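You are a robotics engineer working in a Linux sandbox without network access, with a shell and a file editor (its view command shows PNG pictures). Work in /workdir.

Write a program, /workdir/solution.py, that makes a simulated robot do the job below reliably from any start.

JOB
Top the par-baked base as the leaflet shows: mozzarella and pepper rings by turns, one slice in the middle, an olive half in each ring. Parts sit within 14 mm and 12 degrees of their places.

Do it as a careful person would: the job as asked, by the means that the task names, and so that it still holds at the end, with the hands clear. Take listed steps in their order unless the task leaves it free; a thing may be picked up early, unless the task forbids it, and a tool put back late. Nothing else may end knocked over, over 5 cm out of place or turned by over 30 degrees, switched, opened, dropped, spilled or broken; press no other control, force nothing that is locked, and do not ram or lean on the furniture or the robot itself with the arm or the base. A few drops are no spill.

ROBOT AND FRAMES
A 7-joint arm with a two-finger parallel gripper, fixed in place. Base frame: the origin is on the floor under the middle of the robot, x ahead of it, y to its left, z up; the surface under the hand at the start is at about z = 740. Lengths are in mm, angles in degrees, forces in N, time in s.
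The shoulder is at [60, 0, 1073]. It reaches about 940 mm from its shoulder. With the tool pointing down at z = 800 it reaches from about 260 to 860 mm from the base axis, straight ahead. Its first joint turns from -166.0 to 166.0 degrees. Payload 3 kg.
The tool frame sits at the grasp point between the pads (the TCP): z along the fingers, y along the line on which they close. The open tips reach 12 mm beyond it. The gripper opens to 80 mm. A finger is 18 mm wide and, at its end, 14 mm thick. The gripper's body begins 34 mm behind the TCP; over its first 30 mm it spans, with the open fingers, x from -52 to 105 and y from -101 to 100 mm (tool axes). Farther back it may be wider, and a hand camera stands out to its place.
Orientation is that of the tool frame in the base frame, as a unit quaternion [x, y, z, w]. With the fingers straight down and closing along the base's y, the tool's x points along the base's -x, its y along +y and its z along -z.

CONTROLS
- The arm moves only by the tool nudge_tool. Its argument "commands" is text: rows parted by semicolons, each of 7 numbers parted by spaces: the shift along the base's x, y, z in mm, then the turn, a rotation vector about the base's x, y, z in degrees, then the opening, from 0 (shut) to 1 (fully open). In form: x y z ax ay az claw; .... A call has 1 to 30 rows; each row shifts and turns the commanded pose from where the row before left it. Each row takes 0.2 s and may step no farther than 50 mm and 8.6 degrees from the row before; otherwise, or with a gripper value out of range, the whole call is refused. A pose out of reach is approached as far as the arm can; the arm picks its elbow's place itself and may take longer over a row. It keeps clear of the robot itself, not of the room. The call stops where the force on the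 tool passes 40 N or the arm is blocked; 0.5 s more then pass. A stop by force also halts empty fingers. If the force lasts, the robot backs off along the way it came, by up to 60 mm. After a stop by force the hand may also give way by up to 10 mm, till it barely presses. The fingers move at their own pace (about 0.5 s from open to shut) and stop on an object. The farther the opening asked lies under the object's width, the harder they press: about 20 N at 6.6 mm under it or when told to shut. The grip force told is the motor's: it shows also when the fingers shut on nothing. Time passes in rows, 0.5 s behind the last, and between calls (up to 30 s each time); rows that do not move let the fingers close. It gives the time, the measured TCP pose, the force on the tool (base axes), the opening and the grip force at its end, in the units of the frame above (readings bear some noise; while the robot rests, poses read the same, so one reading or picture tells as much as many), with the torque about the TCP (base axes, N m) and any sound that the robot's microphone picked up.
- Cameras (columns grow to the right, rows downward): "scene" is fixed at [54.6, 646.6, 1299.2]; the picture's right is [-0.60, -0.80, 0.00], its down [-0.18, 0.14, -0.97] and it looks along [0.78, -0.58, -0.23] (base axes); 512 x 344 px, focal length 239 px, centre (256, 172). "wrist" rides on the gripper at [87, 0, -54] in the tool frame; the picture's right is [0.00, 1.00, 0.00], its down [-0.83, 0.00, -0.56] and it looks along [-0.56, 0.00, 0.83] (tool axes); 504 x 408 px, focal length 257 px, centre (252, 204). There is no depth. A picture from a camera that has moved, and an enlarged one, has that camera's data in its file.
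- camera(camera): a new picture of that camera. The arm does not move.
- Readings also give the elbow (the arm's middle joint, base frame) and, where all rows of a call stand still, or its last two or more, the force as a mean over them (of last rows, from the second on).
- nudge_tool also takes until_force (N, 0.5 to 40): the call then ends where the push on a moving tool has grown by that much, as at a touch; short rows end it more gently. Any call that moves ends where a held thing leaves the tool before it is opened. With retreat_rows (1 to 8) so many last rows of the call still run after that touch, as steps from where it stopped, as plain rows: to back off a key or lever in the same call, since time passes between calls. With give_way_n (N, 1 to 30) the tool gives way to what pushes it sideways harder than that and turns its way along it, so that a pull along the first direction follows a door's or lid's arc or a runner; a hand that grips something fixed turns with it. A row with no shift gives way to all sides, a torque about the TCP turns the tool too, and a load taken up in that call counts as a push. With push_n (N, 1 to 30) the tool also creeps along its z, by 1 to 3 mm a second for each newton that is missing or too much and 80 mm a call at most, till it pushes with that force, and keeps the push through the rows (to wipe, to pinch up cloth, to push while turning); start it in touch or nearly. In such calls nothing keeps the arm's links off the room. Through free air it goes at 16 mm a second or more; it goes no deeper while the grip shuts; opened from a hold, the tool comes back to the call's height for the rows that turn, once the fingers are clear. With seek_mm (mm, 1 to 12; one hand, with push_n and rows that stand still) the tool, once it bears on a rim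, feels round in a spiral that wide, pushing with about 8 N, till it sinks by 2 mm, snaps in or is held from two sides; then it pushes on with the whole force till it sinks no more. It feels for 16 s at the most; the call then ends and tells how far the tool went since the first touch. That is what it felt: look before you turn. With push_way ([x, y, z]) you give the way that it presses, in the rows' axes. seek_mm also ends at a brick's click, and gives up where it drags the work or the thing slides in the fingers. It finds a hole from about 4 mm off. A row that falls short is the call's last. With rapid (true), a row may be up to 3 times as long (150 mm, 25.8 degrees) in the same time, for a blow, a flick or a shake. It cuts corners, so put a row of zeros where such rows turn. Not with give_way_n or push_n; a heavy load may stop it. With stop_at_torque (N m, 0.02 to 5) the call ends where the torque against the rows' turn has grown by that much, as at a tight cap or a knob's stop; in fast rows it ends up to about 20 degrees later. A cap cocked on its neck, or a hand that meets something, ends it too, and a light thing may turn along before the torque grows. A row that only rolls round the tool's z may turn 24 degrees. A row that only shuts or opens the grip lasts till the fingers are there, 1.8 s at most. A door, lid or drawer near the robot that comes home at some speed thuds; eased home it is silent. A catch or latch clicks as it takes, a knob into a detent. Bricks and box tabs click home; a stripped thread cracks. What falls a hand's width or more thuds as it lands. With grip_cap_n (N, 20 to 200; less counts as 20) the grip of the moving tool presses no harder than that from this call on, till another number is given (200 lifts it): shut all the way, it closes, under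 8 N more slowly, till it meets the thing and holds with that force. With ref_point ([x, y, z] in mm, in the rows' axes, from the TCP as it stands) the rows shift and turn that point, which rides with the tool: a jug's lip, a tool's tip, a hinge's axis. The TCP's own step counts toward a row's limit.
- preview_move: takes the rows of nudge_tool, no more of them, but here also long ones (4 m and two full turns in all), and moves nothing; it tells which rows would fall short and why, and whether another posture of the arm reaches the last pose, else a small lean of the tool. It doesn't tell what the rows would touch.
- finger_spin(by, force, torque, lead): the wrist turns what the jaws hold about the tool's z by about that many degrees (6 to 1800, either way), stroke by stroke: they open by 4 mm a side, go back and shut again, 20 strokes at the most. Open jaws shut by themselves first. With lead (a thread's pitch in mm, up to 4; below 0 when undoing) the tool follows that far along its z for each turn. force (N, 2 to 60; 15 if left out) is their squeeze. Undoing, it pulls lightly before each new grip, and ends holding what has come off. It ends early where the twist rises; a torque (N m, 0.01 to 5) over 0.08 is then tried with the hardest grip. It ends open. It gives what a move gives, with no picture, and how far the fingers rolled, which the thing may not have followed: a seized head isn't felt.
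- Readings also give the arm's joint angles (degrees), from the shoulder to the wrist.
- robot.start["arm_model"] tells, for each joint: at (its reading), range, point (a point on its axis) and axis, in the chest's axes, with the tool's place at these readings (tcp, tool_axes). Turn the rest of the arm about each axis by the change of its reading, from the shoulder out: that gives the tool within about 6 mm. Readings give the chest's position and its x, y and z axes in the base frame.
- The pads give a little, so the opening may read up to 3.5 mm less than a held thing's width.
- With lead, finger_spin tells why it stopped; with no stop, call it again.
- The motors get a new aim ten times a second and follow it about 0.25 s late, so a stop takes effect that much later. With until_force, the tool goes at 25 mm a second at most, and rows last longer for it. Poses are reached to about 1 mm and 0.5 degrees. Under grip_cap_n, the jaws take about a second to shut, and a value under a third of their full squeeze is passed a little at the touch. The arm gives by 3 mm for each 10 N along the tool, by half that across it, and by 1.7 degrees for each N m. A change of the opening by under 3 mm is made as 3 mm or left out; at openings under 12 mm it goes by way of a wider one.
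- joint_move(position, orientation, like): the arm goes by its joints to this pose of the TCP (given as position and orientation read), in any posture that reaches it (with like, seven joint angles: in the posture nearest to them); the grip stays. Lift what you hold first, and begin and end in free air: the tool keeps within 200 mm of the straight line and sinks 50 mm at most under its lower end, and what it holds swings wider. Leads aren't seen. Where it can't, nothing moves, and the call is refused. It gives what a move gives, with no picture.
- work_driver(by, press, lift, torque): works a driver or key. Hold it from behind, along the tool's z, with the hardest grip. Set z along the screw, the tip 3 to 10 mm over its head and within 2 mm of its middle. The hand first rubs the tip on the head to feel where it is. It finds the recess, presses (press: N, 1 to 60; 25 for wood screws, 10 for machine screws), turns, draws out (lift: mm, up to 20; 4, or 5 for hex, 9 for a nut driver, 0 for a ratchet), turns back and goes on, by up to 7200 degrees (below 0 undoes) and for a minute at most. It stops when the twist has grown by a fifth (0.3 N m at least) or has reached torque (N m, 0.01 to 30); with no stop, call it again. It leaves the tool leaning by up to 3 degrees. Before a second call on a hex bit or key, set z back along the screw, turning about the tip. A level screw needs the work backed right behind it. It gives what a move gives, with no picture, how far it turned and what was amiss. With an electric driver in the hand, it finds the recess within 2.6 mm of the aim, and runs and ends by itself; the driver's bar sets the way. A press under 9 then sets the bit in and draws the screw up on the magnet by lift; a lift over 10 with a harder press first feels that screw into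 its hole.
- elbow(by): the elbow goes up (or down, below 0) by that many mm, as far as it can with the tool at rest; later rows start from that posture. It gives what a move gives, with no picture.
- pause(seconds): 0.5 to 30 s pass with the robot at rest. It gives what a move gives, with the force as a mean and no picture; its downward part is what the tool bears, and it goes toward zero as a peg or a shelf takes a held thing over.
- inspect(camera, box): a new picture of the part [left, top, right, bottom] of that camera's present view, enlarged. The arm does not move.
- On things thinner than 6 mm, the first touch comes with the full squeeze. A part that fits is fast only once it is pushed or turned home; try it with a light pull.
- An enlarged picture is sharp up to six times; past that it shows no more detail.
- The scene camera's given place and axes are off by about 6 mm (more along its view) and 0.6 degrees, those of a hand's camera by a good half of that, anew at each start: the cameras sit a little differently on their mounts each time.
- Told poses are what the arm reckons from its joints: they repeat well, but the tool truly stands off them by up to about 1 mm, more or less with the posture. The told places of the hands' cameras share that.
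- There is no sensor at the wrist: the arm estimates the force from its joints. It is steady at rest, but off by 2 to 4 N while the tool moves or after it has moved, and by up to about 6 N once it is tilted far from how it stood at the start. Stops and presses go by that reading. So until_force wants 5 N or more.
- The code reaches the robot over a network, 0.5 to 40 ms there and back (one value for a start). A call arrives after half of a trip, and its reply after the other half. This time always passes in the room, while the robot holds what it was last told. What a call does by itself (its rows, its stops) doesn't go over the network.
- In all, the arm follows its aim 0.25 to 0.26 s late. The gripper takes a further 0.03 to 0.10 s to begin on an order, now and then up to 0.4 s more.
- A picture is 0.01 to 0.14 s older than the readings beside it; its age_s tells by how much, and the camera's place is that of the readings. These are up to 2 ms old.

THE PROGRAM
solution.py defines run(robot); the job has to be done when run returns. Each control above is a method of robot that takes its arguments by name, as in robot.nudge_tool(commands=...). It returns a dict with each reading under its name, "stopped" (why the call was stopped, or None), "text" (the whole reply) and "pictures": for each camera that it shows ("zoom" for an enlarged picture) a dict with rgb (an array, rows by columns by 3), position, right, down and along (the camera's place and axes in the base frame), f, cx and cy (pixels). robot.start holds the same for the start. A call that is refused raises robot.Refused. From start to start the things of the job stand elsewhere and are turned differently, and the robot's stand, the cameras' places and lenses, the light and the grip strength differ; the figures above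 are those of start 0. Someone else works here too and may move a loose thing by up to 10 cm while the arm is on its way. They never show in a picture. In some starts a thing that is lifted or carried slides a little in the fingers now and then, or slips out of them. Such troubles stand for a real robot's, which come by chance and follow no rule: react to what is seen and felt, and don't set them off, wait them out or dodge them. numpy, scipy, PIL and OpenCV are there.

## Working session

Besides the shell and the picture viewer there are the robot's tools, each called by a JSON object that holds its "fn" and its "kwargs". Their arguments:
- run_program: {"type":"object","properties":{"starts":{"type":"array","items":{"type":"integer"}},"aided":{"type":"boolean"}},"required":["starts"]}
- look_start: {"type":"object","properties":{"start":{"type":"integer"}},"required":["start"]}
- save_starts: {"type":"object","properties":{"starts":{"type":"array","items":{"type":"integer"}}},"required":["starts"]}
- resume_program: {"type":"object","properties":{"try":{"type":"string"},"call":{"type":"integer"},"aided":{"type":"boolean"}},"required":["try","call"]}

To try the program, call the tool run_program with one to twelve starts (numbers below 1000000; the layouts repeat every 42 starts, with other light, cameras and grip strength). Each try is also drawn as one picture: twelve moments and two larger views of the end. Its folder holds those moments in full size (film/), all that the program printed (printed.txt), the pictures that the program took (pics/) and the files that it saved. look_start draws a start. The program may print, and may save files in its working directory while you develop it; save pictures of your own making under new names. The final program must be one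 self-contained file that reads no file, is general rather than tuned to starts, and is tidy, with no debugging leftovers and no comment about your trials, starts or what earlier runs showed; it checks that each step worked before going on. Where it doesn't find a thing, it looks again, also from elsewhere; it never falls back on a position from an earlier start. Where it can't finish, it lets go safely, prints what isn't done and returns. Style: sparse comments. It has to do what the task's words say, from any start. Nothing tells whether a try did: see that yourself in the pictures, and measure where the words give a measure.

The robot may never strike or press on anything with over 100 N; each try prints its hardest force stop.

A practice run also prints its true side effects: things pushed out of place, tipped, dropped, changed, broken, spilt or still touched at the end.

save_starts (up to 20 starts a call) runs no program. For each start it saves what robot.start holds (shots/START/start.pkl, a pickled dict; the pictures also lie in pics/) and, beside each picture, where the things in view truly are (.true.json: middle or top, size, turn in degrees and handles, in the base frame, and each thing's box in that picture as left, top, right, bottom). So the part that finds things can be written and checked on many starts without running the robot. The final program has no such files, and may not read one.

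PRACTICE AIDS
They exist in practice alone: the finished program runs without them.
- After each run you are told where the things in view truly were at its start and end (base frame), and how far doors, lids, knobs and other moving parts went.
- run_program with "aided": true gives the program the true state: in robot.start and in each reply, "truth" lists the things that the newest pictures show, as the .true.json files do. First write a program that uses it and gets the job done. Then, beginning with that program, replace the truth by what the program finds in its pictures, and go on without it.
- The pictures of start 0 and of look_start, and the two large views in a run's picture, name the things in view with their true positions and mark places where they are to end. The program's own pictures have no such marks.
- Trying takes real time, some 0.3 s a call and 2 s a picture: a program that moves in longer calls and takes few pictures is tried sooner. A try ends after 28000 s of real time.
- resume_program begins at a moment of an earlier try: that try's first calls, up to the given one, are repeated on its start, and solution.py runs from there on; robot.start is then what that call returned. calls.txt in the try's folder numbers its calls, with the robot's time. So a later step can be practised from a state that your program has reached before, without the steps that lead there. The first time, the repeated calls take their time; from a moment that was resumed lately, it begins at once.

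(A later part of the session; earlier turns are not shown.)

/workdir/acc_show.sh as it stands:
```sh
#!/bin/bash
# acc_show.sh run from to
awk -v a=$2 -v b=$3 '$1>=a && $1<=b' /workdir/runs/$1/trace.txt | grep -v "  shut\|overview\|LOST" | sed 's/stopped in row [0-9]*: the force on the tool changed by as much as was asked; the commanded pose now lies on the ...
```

```bash
cd /workdir; cat src/e_task.py
```

```text
CARRY_HEIGHT = CRUST + 13
HOVER = 68.0
TOUCH = 6.0
MAX_HAUL = 170.0
LOOKOUTS = ((0, 275), (0, -275), (0, 0), (-150, 200), (-150, -200), (-60, 420), (-60, -420), (-220, 0),
            (90, 320), (90, -320))


class Stuck(Exception):
    pass


class Cook:
    def __init__(self, robot):
        self.robot, self.arm = robot, Arm(robot)
        self.mount = np.zeros(6)
        self.world = self.held = None
        self.tried_grips, self.visits, self.releases, self.filled = [], [], [], []
        self.tray_homes = {}

    def view(self, picture):
        position = np.array(picture["position"], float) - UP * self.arm.sag
        return View({**picture, "position": position}, self.mount, self.arm.fingers())

    def photo(self):
        return self.view(self.robot.camera(camera="wrist")["pictures"]["wrist"])

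    def close_up(self, whole, point, half_size):
        """An enlarged picture of the surroundings of a point in the present view."""
        size = np.array(whole.picture["rgb"].shape[1::-1])
        half = np.minimum(np.ceil(half_size * whole.scale(point) * size / size[1]), size // 2)
        middle = np.clip(whole.project(point).round(), half, size - half)
        box = [int(v) for v in (*(middle - half), *(middle + half))]
        return self.view(self.robot.inspect(camera="wrist", box=box)["pictures"]["zoom"])

    def from_above(self, point, yaw, distance=350.0):
        self.arm.rise(CRUST + 45)
        self.arm.aim(point, yaw, -20.0, distance, None if self.held else FULL_OPENING)
        return self.photo()

    def from_all_sides(self, point):
        self.arm.rise(CRUST + 45)
        views = []
        for swing in (-75, 30, 135):
            self.arm.aim(point + UP * 5, azimuth(point) + swing, 0.0, 170)
            views.append(self.photo())
        return views

    def seek_base(self):
        """A picture of the whole base from above, and the base in it."""
        def glimpses():
            if self.world:
                yield self.from_above(self.world.base.pos, self.world.facing)
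            yield View(self.robot.camera(camera="scene")["pictures"]["scene"])
            yield self.photo()
            here = azimuth(self.arm.position)
            for bearing in sorted(np.arange(-80.0, 81, 40), key=lambda b: abs(b - here)):
                self.arm.move(420 * heading(bearing) + UP * (TABLE + 340), bearing, 0.0)
                yield self.photo()

        for glimpse in glimpses():
            guess = find_base(glimpse)
            for _ in range(2):
                if not guess:
                    break
                view = self.from_above(guess.pos, azimuth(guess.pos))
                guess = find_base(view)
                if guess and guess.match > 0.75:
                    return view, guess
        raise Stuck("the base was not found")

    def survey(self):
        """Finds everything, and the true seat of the wrist camera."""
        view, base = self.seek_base()
        leaflet = find_leaflet(view, base)
        for skew in (20, -20):
            leaflet = leaflet or find_leaflet(self.from_above(base.pos + 80 * heading(azimuth(base.pos)),
                                                              azimuth(base.pos) + skew), base)
        if not leaflet:
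            raise Stuck("the leaflet was not found")
        self.world = world = World(base, *leaflet)
        self.arm.keep_out = world.leaflet_distance
        views = [view] + self.find_trays()
        for view in views:
            world.update(view)
        landmarks = [p for p in world.parts if p.kind is SLICE] or [p for p in world.parts if p.kind is RING]
        if not landmarks:
            raise Stuck("no toppings were found")
        views += self.from_all_sides(min(landmarks, key=lambda p: np.hypot(*p.pos[:2])).pos)
        for _ in range(2):
            self.mount = calibrate(views, world.parts, self.mount)
            views = [View(view.picture, self.mount, view.hidden_by) for view in views]
            world.base = fit_base(views[0], world.base)
            world.trays = [max((fit_tray(view, tray) for view in views), key=lambda t: t.match)
                           for tray in world.trays]
            world.parts = []
            for view in views:
                world.update(view)
        world.facing, world.leaflet = find_leaflet(views[0], world.base) or leaflet
        world.pattern_yaw = world.facing
        for part in world.parts:
            part.side = int(part.pos[2] == TRAY_FLOOR)
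        trace("mount", self.mount.round(1), "base", world.base.pos.round(1), "facing %.1f" % world.facing, [sum(p.kind is k for p in world.parts) for k in TOPPINGS], len(world.trays))  #T

    def find_trays(self):
        """Looks for a tray on either side of the base and returns the pictures."""
        world, views = self.world, []
        world.trays = []
        for side in (-1, 1):
            for ahead, left in ((0, 275), (-50, 340), (-120, 250)):
                centre = world.point(ahead, side * left)
                views.append(self.from_above(centre, world.facing))
                tray = find_tray(views[-1], centre, world.facing)
                if tray and tray.match > 0.7:
                    world.trays.append(tray)
                    break
        return views

    def feel_height(self):
        """Touches a tray's floor until two touches agree; returns how much higher it is than expected."""
        arm, world = self.arm, self.world
        for _ in range(3):
            probe = world.trays and plan_probe(world, arm)
            if not probe:
                break
            position, yaw = probe
            arm.rise(CRUST + 35)
            arm.move(position + UP * HOVER, yaw, 0.0, 0.0)
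            if not self.look() or world.clearance(position[None] - UP * (TIP - 2), far=20)[0] < 20:
                continue
            arm.move(position + UP * 16, yaw, 0.0, step=25)
            errors = [np.inf]
            while len(errors) < 5 and arm.move(position - UP * 8, yaw, 0.0, step=1.2, until_force=TOUCH):
                errors.append(arm.position[2] - position[2])
                arm.move(arm.position + UP * 3, yaw, 0.0)
                if abs(errors[-1] - errors[-2]) < 0.6 and errors[-1] < 7:
                    trace("height", np.round(errors[1:], 1))  #T
                    return np.mean(errors[-2:])
        return 0.0

    def prepare(self):
        self.survey()
        error = self.feel_height()
        self.arm.rise(CRUST + 35)
        if abs(error) > 0.8:
            self.arm.allow_for(error)
            self.survey()

    def overview(self, missing=None):
        """Measures the base and all that is on it from above."""
        world = self.world
        view = self.from_above(world.base.pos, self.arm.yaw if abs(self.arm.yaw - world.facing) < 40 else world.facing,
                               270)
        base = fit_base(view, world.base)
        if base.match < 0.7:
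            view, base = self.seek_base()
        moved = spacing(base.pos, world.base.pos) > 5
        world.base = base
        world.update(view, missing)
        outer = [azimuth(p.pos - base.pos) - 45 - world.pattern_yaw for p in world.parts
                 if p.kind is SLICE and abs(spacing(p.pos, base.pos) - PATTERN_RADIUS) < 6]
        if moved and outer:
            world.pattern_yaw += float(np.median(wrap(np.array(outer), 90)))
        self.filled = [place for kind in TOPPINGS for place in world.places(kind) if self.is_set(place)]
        trace("overview", base.pos.round(1), "m%.2f" % base.match, "MOVED" * int(moved))  #T

    def base_is_in_place(self, view):
        before = self.world.base
        if spacing(view.origin, before.pos) > view.origin[2] - SAUCE + BASE_RADIUS:
            return True
        now = fit_base(view, before)
        return now.seen < 0.25 or (now.match > 0.5 * now.seen and spacing(now.pos, before.pos) < 8)

    def look(self):
        """Takes a picture from where the hand is; returns False if it had to go and look further."""
        world, view = self.world, self.photo()
        if not self.base_is_in_place(view):
            trace("base seems moved")  #T
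            self.overview()
            return False
        for tray in world.trays:
            now = fit_tray(view, tray, (6, 4, 3), anchor=1.0)
            if now.seen > 0.3 and now.match < 0.35 * now.seen:
                trace("tray seems moved", tray.kind.name, now.seen, now.match)  #T
                for view in self.find_trays():
                    world.update(view)
                return False
            if now.seen > 0.3 and spacing(view.origin, tray.pos) < 200:
                tray.pos, tray.yaw = now.pos, now.yaw
        world.update(view)
        return True

    def is_set(self, place):
        """The part that fills a place; the limits widen, within the job's, where it was done over before."""
        tries = sum(done.kind is place.kind and spacing(done.pos, place.pos) < 20 for done in self.releases)
        return self.world.occupant(place, *((9, 9.5) if tries < 3 else (12.5, 11.5)))

    def open_places(self, kind):
        return [place for place in self.world.places(kind) if not self.is_set(place)]

    def loose(self, kind):
        done = [self.is_set(place) for place in self.world.places(kind)]
        return [part for part in self.world.parts if part.kind is kind and part not in done]

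    def search(self, kind, rounds):
        """Looks round the table, anew each round, until a loose part of this kind is known."""
        world, here, missing = self.world, self.arm.position, kind if rounds else None
        self.overview(missing)
        if self.loose(kind) or not self.targets(kind):
            return True
        spots = [world.point(*spot) for spot in LOOKOUTS]
        for spot in sorted(spots[:3], key=lambda s: spacing(s, here)) + spots[3:]:
            view = self.from_above(spot, world.facing + (0, 60, -60)[rounds % 3], (290, 220, 250)[rounds % 3])
            world.update(view, missing)
            if self.loose(kind):
                return True
        return False

    def tries(self, part):
        return sum(spacing(pos, part.pos) < 8 for pos in self.visits)

    def plan(self, part):
        shunned = [yaw for pos, yaw in self.tried_grips if spacing(pos, part.pos) < 12]
        return plan_grip(self.world, self.arm, part, shunned)

    def examine(self, part):
        """Measures the height and slope of a part that may lie on something, and which way up an olive lies.

        An olive that is upside down shows the outline of one that floats 5 mm over the ground.
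        """
        world = self.world
        found = triangulate(self.from_all_sides(part.pos), replace(part, side=0))
        trace("examine", part.kind.name, part.pos.round(1), part.slope.round(2), "->", found.pos.round(1), found.slope.round(2), "m%.2f/%.2f sw%.1f" % (found.match, found.seen, found.swell))  #T
        if found.match < 0.6 * found.seen or spacing(found.pos, part.pos) > part.kind.radius:
            part.side = part.side or int(not world.is_perched(part))
            return
        ground = np.append(found.pos[:2], world.heights(found.pos[None], [part]))
        rise = found.pos[2] - ground[2]
        lies_flat = abs(rise) < 1.5 and np.linalg.norm(found.slope) < 0.3
        if part.kind is OLIVE and (lies_flat or not world.is_perched(found, [part]) and abs(rise) < 8):
            vars(part).update(vars(found), pos=ground, slope=np.zeros(3), side=-1 if rise > 3 else 1)
        elif found.match > 0.7 * found.seen and (
                abs(found.pos[2] - part.pos[2]) > 2 or np.abs([found.slope, part.slope]).max() > 0.12):
            vars(part).update(vars(found))

    def hover(self, part):
        """Brings the hand over the part and measures it there; returns whether it was seen."""
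        arm = self.arm
        if not part.upright or self.world.is_perched(part) and (part.pos[2] != TRAY_FLOOR or self.tries(part)):
            self.examine(part)
        for _ in range(3):
            grip = self.plan(part)
            arm.rise(CRUST + 35)
            if grip:
                arm.move(grip.position - attitude(grip.yaw, grip.tilt)[:, 2] * HOVER + UP * 0.3 * abs(grip.tilt),
                         grip.yaw, grip.tilt, grip.wide)
            else:
                arm.aim(part.pos, azimuth(part.pos), -10.0, 180)
            part.doubt, before = np.inf, part.pos
            steady = self.look()
            if part not in self.world.parts:
                return False
            if steady and np.isfinite(part.doubt) and spacing(before, part.pos) < 15:
                return True
        trace("hover failed", part.kind.name, part.pos.round(1), part.match)  #T
        self.world.parts.remove(part)
        return False

    def lower(self, position, yaw, tilt):
        """Feels its way down to the pose; returns whether it got there."""
        arm = self.arm
        for step in (3.0, 1.0):
            arm.move(position, yaw, tilt, step=step, until_force=TOUCH)
            miss = arm.position - position
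            if np.linalg.norm(miss) < 1.1 or miss[2] > 2.5:
                break
        return abs(miss[2]) < 1.6 and np.linalg.norm(miss) < 3

    def pick(self, part, grip):
        """Takes the part up to the height for carrying; returns whether it is held."""
        arm, world = self.arm, self.world
        arm.move(grip.position + UP * 16, grip.yaw, grip.tilt, grip.wide, step=25)
        now = fit(self.photo(), part)
        trace("pick", part.kind.name, part.pos.round(1), "yaw %.0f m%.2f" % (part.yaw, part.match), part.slope.round(2) if part.slope.any() else "", "grip %.0f/%.0f w%.0f/%.1f c%.1f" % (grip.yaw, grip.tilt, grip.wide, grip.shut, grip.cost), "now", (now.pos - part.pos)[:2].round(1), "%.2f/%.2f" % (now.match, now.seen))  #T
        self.tried_grips.append((part.pos, grip.yaw))
        if now.match < 0.3 * now.seen or spacing(now.pos, part.pos) > 5:
            return False
        if not self.lower(grip.position, grip.yaw, grip.tilt):
            return False
        level = arm.tilt - np.degrees(np.arctan(heading(arm.yaw) @ part.slope))
        self.held = Held(part.kind, (part.pos - arm.position) @ arm.axes, part.yaw - arm.yaw, level, part.upright, grip)
        arm.set_jaws(grip.shut, grip_cap_n=200 if part.kind is SLICE else 20)
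        for _ in range(3):
            trace("  shut w%.1f F%.1f" % (arm.reading["opening"], arm.reading["grip_force"]))  #T
            if arm.reading["grip_force"] > 0.5 and arm.reading["opening"] > grip.shut - 1.8:
                break
            arm.set_jaws(grip.shut)
        arm.rise(arm.position[2] + max(CARRY_HEIGHT - part.pos[2], 12), step=12)
        if self.check_hand(self.photo()):
            world.parts.remove(part)
            return True
        self.let_go()
        return False

    def check_hand(self, view):
        """Whether the part is still between the fingers; notes how it lies there."""
        held, arm = self.held, self.arm
        expected = held.thing(arm)
        if held.kind is OLIVE:
< truncated lines 312-320 >
...%.1f" % (found.match, found.seen, found.swell), in_sight, "w%.1f F%.1f" % (arm.reading["opening"], arm.reading["grip_force"]))  #T
        if in_sight:
            held.offset = offset * [1, 0, 1]
            trust = np.clip((found.match / found.seen - 0.65) / 0.3, 0.2, 1) if held.kind is OLIVE else 1
            held.yaw += trust * wrap(found.yaw - arm.yaw - held.yaw, held.kind.period or 360)
        if held.kind is RING and held.is_square():
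            held.yaw = 45.0
        if held.kind is SLICE:
            return in_sight or arm.reading["grip_force"] > 0.4
        return arm.reading["grip_force"] > 1.5

    def let_go(self):
        grip, self.held = self.held.grip, None
        self.arm.set_jaws(grip.wide)

    def set_down(self):
        """Lets the held part down where the hand is."""
        arm = self.arm
        under = self.held.thing(arm).pos
        floor = self.world.heights(grid(under, 0.0, 45, 45, 3)).max()
        arm.move(arm.position - UP * max(under[2] - floor - 3, 0), step=4, until_force=TOUCH)
        self.let_go()

    def put(self, place):
        """Carries the held part to the place and lets it down; returns where it went, or None if that failed.

        A part that is held askew goes to a tray instead, to be taken anew.
        """
        arm, held, world = self.arm, self.held, self.world
        for _ in range(6):
            on_base = place.pos[2] == SAUCE
            plan = plan_release(world, arm, held, place)
            if on_base and world.trays and (not plan or held.is_askew()):
                place = spare_place(world, held.kind, arm.yaw + held.yaw)
                continue
            if not plan:
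                break
            position, yaw = plan
            level = (position + attitude(yaw, held.tilt) @ held.offset)[2]
            if spacing(arm.position, position) > 9 or abs(arm.yaw - yaw) > 20:
                arm.move(position + UP * max(CARRY_HEIGHT - level, 6), yaw, held.tilt, step=30)
                view = self.photo()
                if not self.check_hand(view):
                    self.let_go()
                    return None
                if on_base and not self.base_is_in_place(view):
                    trace("base seems moved in put")  #T
                    before = world.base.pos
                    self.overview()
                    place = replace(place, pos=place.pos + world.base.pos - before)
                continue
            arm.move(position + UP * 6, yaw, held.tilt, step=8)
            self.lower(position, yaw, held.tilt)
            trace("  put", place.pos.round(1), "drop %.1f" % (level - place.pos[2]), "yaw %.0f" % yaw, (arm.position - position).round(1))  #T
            self.let_go()
            return place
        trace("  set down")  #T
        self.set_down()
        return None

    def transfer(self, part, grip, place):
        """Moves a part to a place and looks at the outcome."""
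        arm, world = self.arm, self.world
        source = part.pos
        if not self.pick(part, grip):
            part.side = min(part.side, 0)
            arm.rise(CRUST + 60)
            self.look()
            return
        place = self.put(place)
        arm.rise(arm.position[2] + 12, step=8)
        arm.move(arm.position - arm.axes[:, 2] * (HOVER - 12) + UP * 0.3 * abs(arm.tilt))
        if place:
            self.releases.append(place)
            self.filled += [place] * int(place.pos[2] == SAUCE)
            world.parts.append(replace(place, side=min(place.side, part.side)))
        self.look()
        for p in world.parts: place and p.kind is place.kind and spacing(p.pos, place.pos) < 30 and trace("  ->", (p.pos - place.pos).round(1), "yaw %.1f m%.2f" % (wrap(p.yaw - place.yaw, p.kind.period or 1), p.match))  #T
        if not place:
            trace("  LOST")  #T
            world.update(self.from_above((source + arm.position) / 2 * [1, 1, 0] + UP * SAUCE, world.facing, 290))

    def push(self, part):
        """Slides a part that is too hemmed in for the fingers; returns whether there was a way."""
        arm = self.arm
        plan = plan_push(self.world, arm, part)
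        trace("push", part.kind.name, part.pos.round(1), plan and (plan[0].round(1), plan[1].round(1), "%.0f/%.0f" % plan[2:]))  #T
        if not plan:
            return False
        start, end, yaw, tilt = plan
        arm.move(start + UP * 55, yaw, tilt, 0.0)
        part.doubt = np.inf
        before = part.pos
        if not part.measured and not (self.look() and np.isfinite(part.doubt) and spacing(part.pos, before) < 4):
            return True
        start, end = start + (part.pos - before), end + (part.pos - before)
        self.stroke(part, [start, end, end + (start - end) * 2.5 / spacing(start, end)], yaw, tilt)
        return True

    def roll(self, part):
        """Turns an olive half on a tray dome up; returns whether there was room for that."""
        plan = part.pos[2] == TRAY_FLOOR and plan_roll(self.world, self.arm, part)
        trace("roll", part.pos.round(1), plan and plan[1])  #T
        if plan:
            positions, yaw = plan
            self.arm.move(positions[0] + UP * 55, yaw, 0.0, 0.0)
            self.stroke(part, positions, yaw, 0.0)
        return bool(plan)

    def stroke(self, part, positions, yaw, tilt):
        """Moves a part by leading the shut fingers through these positions, and looks at the outcome."""
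        arm = self.arm
        arm.move(positions[0] + UP * 14, yaw, tilt, step=20)
        if self.lower(positions[0], yaw, tilt):
            for position in positions[1:]:
                if arm.move(position, yaw, tilt, step=3, until_force=2 * TOUCH):
                    break
        part.side = min(part.side, 0)
        arm.rise(arm.position[2] + 14, step=8)
        arm.rise(arm.position[2] + HOVER - 14)
        arm.set_jaws(FULL_OPENING)
        self.look()

    def slide(self, tray, motion):
        """Takes a tray by its rim and slides it over the table."""
        arm, world = self.arm, self.world
        self.tray_homes.setdefault(tray.kind, tray.pos)
        grip = plan_rim_grip(world, arm, tray)
        trace("slide", tray.kind.name, tray.pos.round(1), "%.1f" % tray.yaw, motion.round(1), grip and (grip.position.round(1), "%.0f c%.1f" % (grip.yaw, grip.cost)))  #T
        if not grip:
            return
        arm.rise(CRUST + 35)
        arm.move(grip.position + UP * HOVER, grip.yaw, grip.tilt, grip.wide)
        grip = self.look() and plan_rim_grip(world, arm, tray)
        if not grip:
            return
        arm.move(grip.position + UP * 16, grip.yaw, grip.tilt, step=25)
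        if self.lower(grip.position, grip.yaw, grip.tilt):
            arm.set_jaws(grip.shut, grip_cap_n=20)
            start = arm.position
            trace("  rim w%.1f F%.1f" % (arm.reading["opening"], arm.reading["grip_force"]))  #T
            arm.move(grip.position + motion, step=5, until_force=15)
            trace("  rim w%.1f F%.1f" % (arm.reading["opening"], arm.reading["grip_force"]), arm.reading["contact_force"])  #T
            arm.set_jaws(grip.wide)
            shift(world.load(tray), (arm.position - start) * [1, 1, 0])
        arm.rise(arm.position[2] + 14, step=8)
        view = self.from_above(tray.pos, world.facing)
        found = find_tray(view, tray.pos, tray.yaw)
        trace("  ->", tray.pos.round(1), found and (found.pos.round(1), "%.1f m%.2f" % (found.yaw, found.match)))  #T
        if found:
            tray.pos, tray.yaw = found.pos, found.yaw
        world.update(view)

    def haul(self, part):
        """Draws the tray of a part that can't be got at nearer; returns whether that promised to help."""
        for tray in self.world.trays:
            if part in self.world.load(tray):
                limit = MAX_HAUL - spacing(tray.pos, self.tray_homes.get(tray.kind, tray.pos))
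                motion = plan_haul(self.world, self.arm, part, tray, limit)
                if motion is not None:
                    self.slide(tray, motion)
                    return True
        return False

    def displaced_trays(self):
        return [tray for tray in self.world.trays if spacing(tray.pos, self.tray_homes.get(tray.kind, tray.pos)) > 15]

    def put_back_trays(self):
        for _ in range(4):
            for tray in self.displaced_trays():
                self.slide(tray, self.tray_homes[tray.kind] - tray.pos)

    def set_aside(self, part):
        grip = self.hover(part) and self.plan(part)
        if grip and self.world.trays:
            self.transfer(part, grip, spare_place(self.world, part.kind, part.yaw))

    def dig_out(self, part):
        """Takes the neighbour that is most in the way aside, and then this part; returns whether there was one."""
        def still_awkward(other):
            grip = plan_grip(self.world, self.arm, part, without=[other])
            return (grip.cost if grip else 20) + 0.02 * spacing(other.pos, part.pos)

        others = [p for p in self.world.parts if p is not part and spacing(p.pos, part.pos) < 70]
        for other in sorted(others, key=still_awkward)[:2]:
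            if other.match < 0.75 * other.seen and other in self.world.parts:
                self.world.parts.remove(other)
            else:
                self.set_aside(other)
            if part in self.world.parts and self.plan(part):
                self.set_aside(part)
                break
        return bool(others)

    def targets(self, kind):
        """The open places of a kind, those farthest from the loose parts first; olives go to their rings."""
        world, places = self.world, self.open_places(kind)
        if kind is OLIVE:
            rings = [world.occupant(replace(place, kind=RING), 14, 45) for place in places]
            places = [replace(place, pos=(3 * ring.pos + place.pos) / 4) for place, ring in zip(places, rings) if ring]
        return places

    def step(self, kind):
        """Sets one part of this kind, or works toward that."""
        world = self.world
        loose = self.loose(kind)

        def urgency(part):
            on_base = spacing(part.pos, world.base.pos) < BOARD_RADIUS + part.kind.radius
            grip = self.plan(part)
            return ((grip.cost if grip else 20) + 3 * self.tries(part)
                    - 30 * on_base - 0.1 * part.pos[2] - 2 * part.match)

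        part = min(loose, key=urgency)
        if not self.hover(part) or part not in self.loose(kind):
            return
        grip, tries = self.plan(part), self.tries(part)
        self.visits.append(part.pos)
        if part.side < 0 and self.roll(part) or world.is_ringed(part) and self.dig_out(part):
            return
        if not grip or (grip.cost > 3.2) != (tries % 3 == 2):
            remedies = [self.push, self.haul, self.dig_out][:1 if grip else 3]
            if any(remedy(part) for remedy in np.roll(remedies, -(tries // 2))) or not grip:
                return
        places, stray_olives = self.targets(kind), self.loose(OLIVE)

        def blocks(other, place):
            apart = spacing(other.pos, place.pos)
            nests = {kind, other.kind} == {RING, OLIVE} and (kind is OLIVE or apart < 6 and other not in stray_olives)
            return other is not part and not nests and apart < 0.85 * (other.kind.radius + kind.radius)

        free = [place for place in places if not any(blocks(other, place) for other in world.parts)]
        if free:
            near_home = spacing(part.pos, world.base.pos) < BOARD_RADIUS
            self.transfer(part, grip, (min if near_home else max)(free, key=lambda p: spacing(p.pos, part.pos)))
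        elif places:
            self.set_aside(min((p for p in world.parts if p is not part), key=lambda p: spacing(p.pos, places[0].pos)))

    def top(self):
        """Works through the leaflet's steps until a look from above shows every part in its place."""
        efforts, searches = dict.fromkeys(TOPPINGS, 0), dict.fromkeys(TOPPINGS, 0)
        checked = False
        while True:
            if not all(map(self.is_set, self.filled)):
                trace("seems unfilled")  #T
                self.overview()
            kind = next((k for k in TOPPINGS if self.targets(k) and efforts[k] < 25 and searches[k] < 4), None)
            if not kind:
                if checked:
                    return
                self.put_back_trays()
                self.overview()
                checked = True
                continue
            checked = False
            if self.loose(kind):
                efforts[kind] += 1
                self.step(kind)
            else:
                trace("search", kind.name)  #T
                searches[kind] += not self.search(kind, searches[kind])
                efforts[kind] += 0.5

    def withdraw(self):
        arm = self.arm
        if self.held:
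            self.set_down()
        arm.rise(TABLE + 160)
        arm.move(np.hypot(*arm.position[:2]).clip(0, 450) * heading(azimuth(arm.position)) + UP * (TABLE + 260),
                 azimuth(arm.position), 0.0, FULL_OPENING)

    def report(self):
        for kind in TOPPINGS:
            missing = sum(not self.world.occupant(place, 13, 12) for place in self.world.places(kind))
            if missing:
                print(f"Not done: {missing} x {kind.name} not in place.")
        for tray in self.displaced_trays():
            print(f"Not done: the {tray.kind.name} is not back in its place.")


def calibrate(views, parts, mount):
    """The camera's seat for which the slices and rings stand in the same places in all the views."""
    marks = [part for part in parts if part.kind is not OLIVE]
    sightings = []
    for view in views:
        found = [(i, fit(view, fit(view, mark, (14, 8, 4)))) for i, mark in enumerate(marks)
                 if spacing(view.origin, mark.pos) < 1.5 * (view.origin[2] - mark.pos[2])]
        found = [(i, mark.pos + UP * 5) for i, mark in found if mark.match > 0.7 and not mark.slope.any()]
        if found:
            index, points = (np.array(column) for column in zip(*found))
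            weights = [[1 / (0.5 + 0.4 * view.scale(point))] for point in points]
            sightings.append((view.picture, index, points[:, 2:], view.project(points), weights))

    def misses(x):
        spots = x[6:].reshape(-1, 2)
        return np.concatenate([x[:6] / [4, 4, 4, 0.4, 0.4, 0.4], 0.002 * (x[6:] - start[6:])] + [
            ((View(picture, x[:6]).project(np.hstack([spots[index], z])) - pixels) * weights).ravel()
            for picture, index, z, pixels, weights in sightings])

    start = np.concatenate([mount] + [mark.pos[:2] for mark in marks])
    return least_squares(misses, start, loss="soft_l1", f_scale=1.0).x[:6]


def run(robot):
    cook = Cook(robot)
    try:
        cook.prepare()
        cook.top()
    except Exception as trouble:
        print(f"Stopped: {trouble}.")
    cook.withdraw()
    if cook.world:
        cook.report()
    else:
        print("Not done: nothing was put on the base.")
```

```bash
cd /workdir; ./acc_show.sh 049_start109 0 9999 170 | tail -120
```

```text
286.9 ACCIDENT slice near [478. 577. 795.] row 6/11
295.9 new slice [473.9 580. 749. ] [ 0.24 -0.37 0. ] m0.88 sw-0.4 9
308.2 examine slice [473.9 580. 749. ] [ 0.24 -0.37 0. ] -> [474.5 579.6 747.8] [ 0.19 -0.27 0. ] m0.76/1.00 sw-0.3
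313.8 pick slice [474.3 580.2 747.8] yaw 0 m0.77 [ 0.19 -0.27 0. ] grip 128/-20 w57/43.0 c0.6 now [ 0.1 -1. ] 0.78/1.00
318.3 hand [-0.3 1.2 15.2] yaw 0.3 m0.33/0.66 sw0.7 False w42.2 F0.8
320.9 hand [-0.7 1.1 15.3] yaw 0.3 m0.34/0.62 sw0.5 True w42.2 F1.1
323.2 put [553.6 529.2 759. ] drop 2.5 yaw 68 [ 0. -0.7 0.3]
326.6 -> [-0.3 -0.7 0. ] yaw 0.0 m1.00
333.2 pick ring [723.4 297.4 744. ] yaw -19 m1.00 grip 26/0 w58/42.0 c0.1 now [-0.4 -0.1] 1.00/1.00
338.2 hand [-0.2 0.5 15. ] yaw -0.2 m0.48/0.59 sw0.2 True w43.8 F6.9
338.2 ACCIDENT ring near [690. 342. 794.] row 2/13
348.5 new ring [693.8 336.9 750.1] [-0.17 0.17 0. ] m1.00 sw-0.4 9
355.0 pick ring [780. 240.6 744. ] yaw -28 m1.00 grip 17/0 w58/42.0 c0.1 now [-0.8 0.2] 1.00/1.00
359.6 hand [ 0. -1.1 14.2] yaw 1.8 m0.47/0.59 sw0.4 True w43.8 F6.8
363.4 hand [ 5.1 2.2 14.2] yaw -0.9 m0.52/0.64 sw-0.5 True w43.8 F6.9
365.4 put [499.8 507. 759. ] drop 11.5 yaw 90 [0.3 0.3 0.5]
368.8 -> [-0. 5.6 0. ] yaw 0.3 m1.00
382.0 examine ring [693.8 336.9 750.1] [-0.17 0.17 0. ] -> [694.6 336.8 749.5] [-0.2 0.19 0. ] m0.94/1.00 sw0.1
387.2 pick ring [694.1 337. 749.5] yaw -9 m0.84 [-0.2 0.19 0. ] grip 126/5 w58/42.0 c1.2 now [-0.5 0.1] 0.95/1.00
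391.6 hand [-1.5 1.8 16. ] yaw 5.4 m0.53/0.61 sw0.3 True w43.8 F7.2
393.8 hand [ 0. 0.8 16.3] yaw -1.2 m0.58/0.64 sw0.5 True w43.8 F7.1
396.1 put [499.6 399.5 759. ] drop 8.5 yaw 90 [-0.2 -0. -0.7]
399.4 -> [-1. -1. 0.] yaw 0.2 m1.00
406.3 pick ring [770.4 372.9 744. ] yaw -39 m0.98 grip 96/5 w58/42.0 c2.7 now [-0.3 0.2] 0.91/1.00
410.9 hand [-8.5 2.4 15.5] yaw -0.6 m0.55/0.62 sw0.9 True w43.5 F6.6
410.9 ACCIDENT ring near [708. 426. 795.] row 5/15
421.2 new ring [715.5 431.5 740. ] [0. 0. 0.] m0.92 sw0.4 9
432.9 examine ring [715.5 431.5 740. ] [0. 0. 0.] -> [715.8 432. 740.3] [-0.01 -0.01 0. ] m0.88/1.00 sw0.2
437.2 pick ring [715.9 432.1 740. ] yaw 18 m0.91 grip 153/-20 w58/42.0 c2.2 now [-0.1 -0.2] 0.88/1.00
442.3 hand [-5.4 1.1 16.8] yaw -0.3 m0.62/0.67 sw0.1 True w43.8 F6.2
444.1 hand [-5.3 0.8 16.8] yaw -7.2 m0.61/0.67 sw0.4 True w43.8 F6.5
446.4 put [607.3 506.8 759. ] drop 7.0 yaw 180 [0.1 0.2 0.4]
449.8 -> [ 0.3 -0.7 0. ] yaw -1.7 m1.00
456.1 push ring [853. 308.5 744. ] (([847.9, 309. , 762.7]), ([816.7, 291. , 762.7]), '174/-25')
473.4 gone ring [853.9 308.5 744. ] m0.02 False False
473.4 new ring [826.5 290.4 744. ] [0. 0. 0.] m1.00 sw-0.1 9
477.1 pick ring [826.3 290.4 744. ] yaw 39 m1.00 grip 174/-15 w58/42.0 c1.1 now [-0.1 -0.2] 1.00/1.00
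481.7 hand [-4.5 1.1 15.9] yaw 2.4 m0.62/0.66 sw0.0 True w43.8 F6.2
484.6 hand [-3.1 1.3 16.3] yaw -4.1 m0.56/0.67 sw0.6 True w43.8 F5.9
488.0 put [607.1 399.3 759. ] drop 8.5 yaw 90 [-0. -0.4 0.4]
491.4 -> [-0.2 -0.4 0. ] yaw -0.8 m1.00
497.1 pick olive [682.1 249.2 744. ] yaw 43 m1.00 grip 43/0 w28/13.8 c0.0 now [-0.5 -0.3] 1.00/1.00
501.9 hand [-0.6 -0.1 14.4] yaw 0.4 m0.50/0.50 sw0.3 True w16.3 F8.6
505.1 hand [-1.2 1. 14.4] yaw 0.3 m0.53/0.53 sw0.2 True w16.3 F8.2
507.4 put [499.8 511.2 759. ] drop 10.0 yaw 135 [-0.4 -0.5 0.6]
510.8 -> [-0.5 -1.5 0. ] yaw -0.4 m1.00
517.7 pick olive [701.8 169.5 744. ] yaw 30 m1.00 grip 30/0 w28/13.8 c0.0 now [-0. 0.1] 1.00/1.00
522.5 hand [-0.6 -0.3 14.3] yaw 2.0 m0.47/0.47 sw0.2 True w16.3 F8.6
526.1 hand [-2.2 1.5 14.3] yaw -1.7 m0.58/0.59 sw0.2 True w16.3 F8.5
528.5 put [607.5 506.5 759. ] drop 10.0 yaw 137 [ 0.7 -0.1 -0.2]
531.6 -> [ 0.6 -1.1 0. ] yaw 2.2 m1.00
546.2 examine olive [780.3 143.3 740. ] [0. 0. 0.] -> [780.1 142.4 739.8] [ 0.03 -0.02 0. ] m0.93/1.00 sw-0.3
550.4 pick olive [780.1 142.1 740. ] yaw 297 m0.97 grip 132/0 w28/14.2 c1.1 now [ 0.4 -0.3] 0.95/1.00
555.6 hand [-2. 1.7 14.5] yaw -13.6 m0.58/0.58 sw0.3 True w16.3 F6.6
555.6 ACCIDENT olive near [625. 319. 794.] row 8/15
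567.5 new olive [619.9 321.9 749.6] [-0.27 0.51 0. ] m1.00 sw-0.8 9
579.6 examine olive [619.9 321.9 749.6] [-0.27 0.51 0. ] -> [619.5 323.1 747. ] [-0.7 0.47 0. ] m0.94/1.00 sw-0.3
586.5 push olive [619.6 323.1 747. ] (([639.9, 334.9, 765.6]), ([617.4, 321.9, 765.6]), '30/0')
601.5 gone olive [619.6 323.1 747. ] m0.23 True True
601.5 new olive [607.7 310.8 740. ] [0. 0. 0.] m1.00 sw-0.2 9
612.3 examine olive [607.7 310.8 740. ] [0. 0. 0.] -> [608.1 310.8 739.6] [0.03 0.01 0. ] m0.84/1.00 sw-0.3
617.2 pick olive [608.1 310.4 740. ] yaw 124 m0.86 grip 109/0 w28/14.2 c1.3 now [-0. -0.6] 0.92/1.00
622.5 hand [-2.5 2.2 13.8] yaw -9.3 m0.45/0.66 sw0.8 True w16.3 F6.4
624.3 hand [-3.4 1.4 13.9] yaw 7.3 m0.52/0.52 sw0.2 True w16.3 F6.1
626.7 put [498.9 399. 759. ] drop 10.0 yaw 128 [-0.3 -0.3 -0.1]
630.0 -> [-0.4 -1. 0. ] yaw 5.4 m1.00
637.4 pick olive [633.1 219.7 744. ] yaw -41 m1.00 grip 42/0 w33/18.7 c2.2 now [-0.2 -0. ] 1.00/1.00
642.0 hand [-1. 0.3 14. ] yaw -81.0 m0.58/0.58 sw0.3 True w21.1 F8.9
642.0 ACCIDENT olive near [619. 348. 794.] row 5/9
647.5 new olive [635.7 324.6 740. ] [0. 0. 0.] m0.83 sw-0.1 9
662.2 examine olive [634.1 326.1 740. ] [0. 0. 0.] -> [632.4 324.8 744.8] [-0.01 -0.17 0. ] m0.76/1.00 sw-0.0
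664.7 gone olive [632.4 324.8 744.8] m0.31 True False
664.7 search olive
668.3 new olive [635.5 322.6 740. ] [0. 0. 0.] m0.89 sw-1.0 9
679.9 examine olive [635.5 322.6 740. ] [0. 0. 0.] -> [632.3 324.7 744.9] [-0.07 -0.18 0. ] m0.72/1.00 sw0.1
682.7 gone olive [632.3 324.7 744.9] m0.38 False False
682.7 search olive
686.5 new olive [635.3 323.4 740. ] [0. 0. 0.] m0.81 sw-0.5 9
698.4 examine olive [635.3 323.4 740. ] [0. 0. 0.] -> [632.3 325. 744.7] [-0.03 -0.13 0. ] m0.74/1.00 sw-0.1
701.1 gone olive [632.3 325. 744.7] m0.36 False False
701.1 search olive
705.6 new olive [635.3 323. 740. ] [0. 0. 0.] m0.88 sw-0.7 9
717.9 examine olive [635.3 323. 740. ] [0. 0. 0.] -> [632. 324.9 744.7] [-0.15 -0.18 0. ] m0.73/1.00 sw0.1
720.7 gone olive [632. 324.9 744.7] m0.33 False False
720.7 search olive
724.9 new olive [634.7 323.7 740. ] [0. 0. 0.] m0.80 sw-0.2 9
736.4 examine olive [634.7 323.7 740. ] [0. 0. 0.] -> [632.3 324.8 744.6] [-0.06 -0.16 0. ] m0.74/1.00 sw0.0
739.1 gone olive [632.3 324.8 744.6] m0.31 True False
739.1 search olive
743.4 new olive [635.5 322.5 740. ] [0. 0. 0.] m0.86 sw-0.9 9
755.0 examine olive [635.5 322.5 740. ] [0. 0. 0.] -> [632.3 324.8 744.4] [-0.03 -0.17 0. ] m0.76/1.00 sw0.0
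757.9 gone olive [632.3 324.8 744.4] m0.38 False False
757.9 search olive
762.6 new olive [635.3 322.9 740. ] [0. 0. 0.] m0.88 sw-0.7 9
774.8 examine olive [635.3 322.9 740. ] [0. 0. 0.] -> [632.3 324.9 744.6] [-0.07 -0.17 0. ] m0.70/1.00 sw0.1
783.7 hover failed olive [632.3 324.9 744.6] 0.703125
783.7 search olive
788.4 new olive [635.3 322.9 740. ] [0. 0. 0.] m0.86 sw-0.8 9
800.3 examine olive [635.3 322.9 740. ] [0. 0. 0.] -> [632.3 324.7 744.6] [-0.1 -0.2 0. ] m0.75/1.00 sw0.1
803.2 gone olive [632.3 324.7 744.6] m0.39 False False
803.2 search olive
807.3 new olive [635.4 322.7 740. ] [0. 0. 0.] m0.91 sw-0.9 9
819.2 examine olive [635.4 322.7 740. ] [0. 0. 0.] -> [632.3 324.8 744.6] [-0.06 -0.17 0. ] m0.79/1.00 sw0.0
826.6 hover failed olive [632.3 324.8 744.6] 0.7864583333333334
826.6 search olive
830.4 new olive [635.9 322.6 740. ] [0. 0. 0.] m0.89 sw-1.0 9
842.0 examine olive [635.9 322.6 740. ] [0. 0. 0.] -> [632.2 325. 744.6] [-0.11 -0.19 0. ] m0.73/1.00 sw0.1
851.1 hover failed olive [632.2 325. 744.6] 0.734375
851.1 search olive
855.0 new olive [635. 323.5 740. ] [0. 0. 0.] m0.80 sw-0.4 9
866.6 examine olive [635. 323.5 740. ] [0. 0. 0.] -> [632.5 324.8 744.6] [-0.07 -0.21 0. ] m0.78/1.00 sw0.1
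869.2 push olive [632.1 324.1 744.6] (([609.4, 318. , 765.6]), ([634.5, 324.7, 765.6]), '15/0')
895.4 examine olive [633. 324.3 744.6] [-0.07 -0.21 0. ] -> [632.3 324.8 744.6] [-0.03 -0.16 0. ] m0.77/1.00 sw0.1
898.1 gone olive [632.3 324.8 744.6] m0.33 True False
898.1 search olive
902.5 new olive [635.4 323.4 740. ] [0. 0. 0.] m0.83 sw-0.5 9
914.7 examine olive [635.4 323.4 740. ] [0. 0. 0.] -> [632.6 324.8 744.6] [-0.01 -0.16 0. ] m0.74/1.00 sw0.1
917.7 gone olive [632.6 324.8 744.6] m0.38 True False
917.7 search olive
922.6 new olive [635.5 322.5 740. ] [0. 0. 0.] m0.81 sw-0.9 9
```

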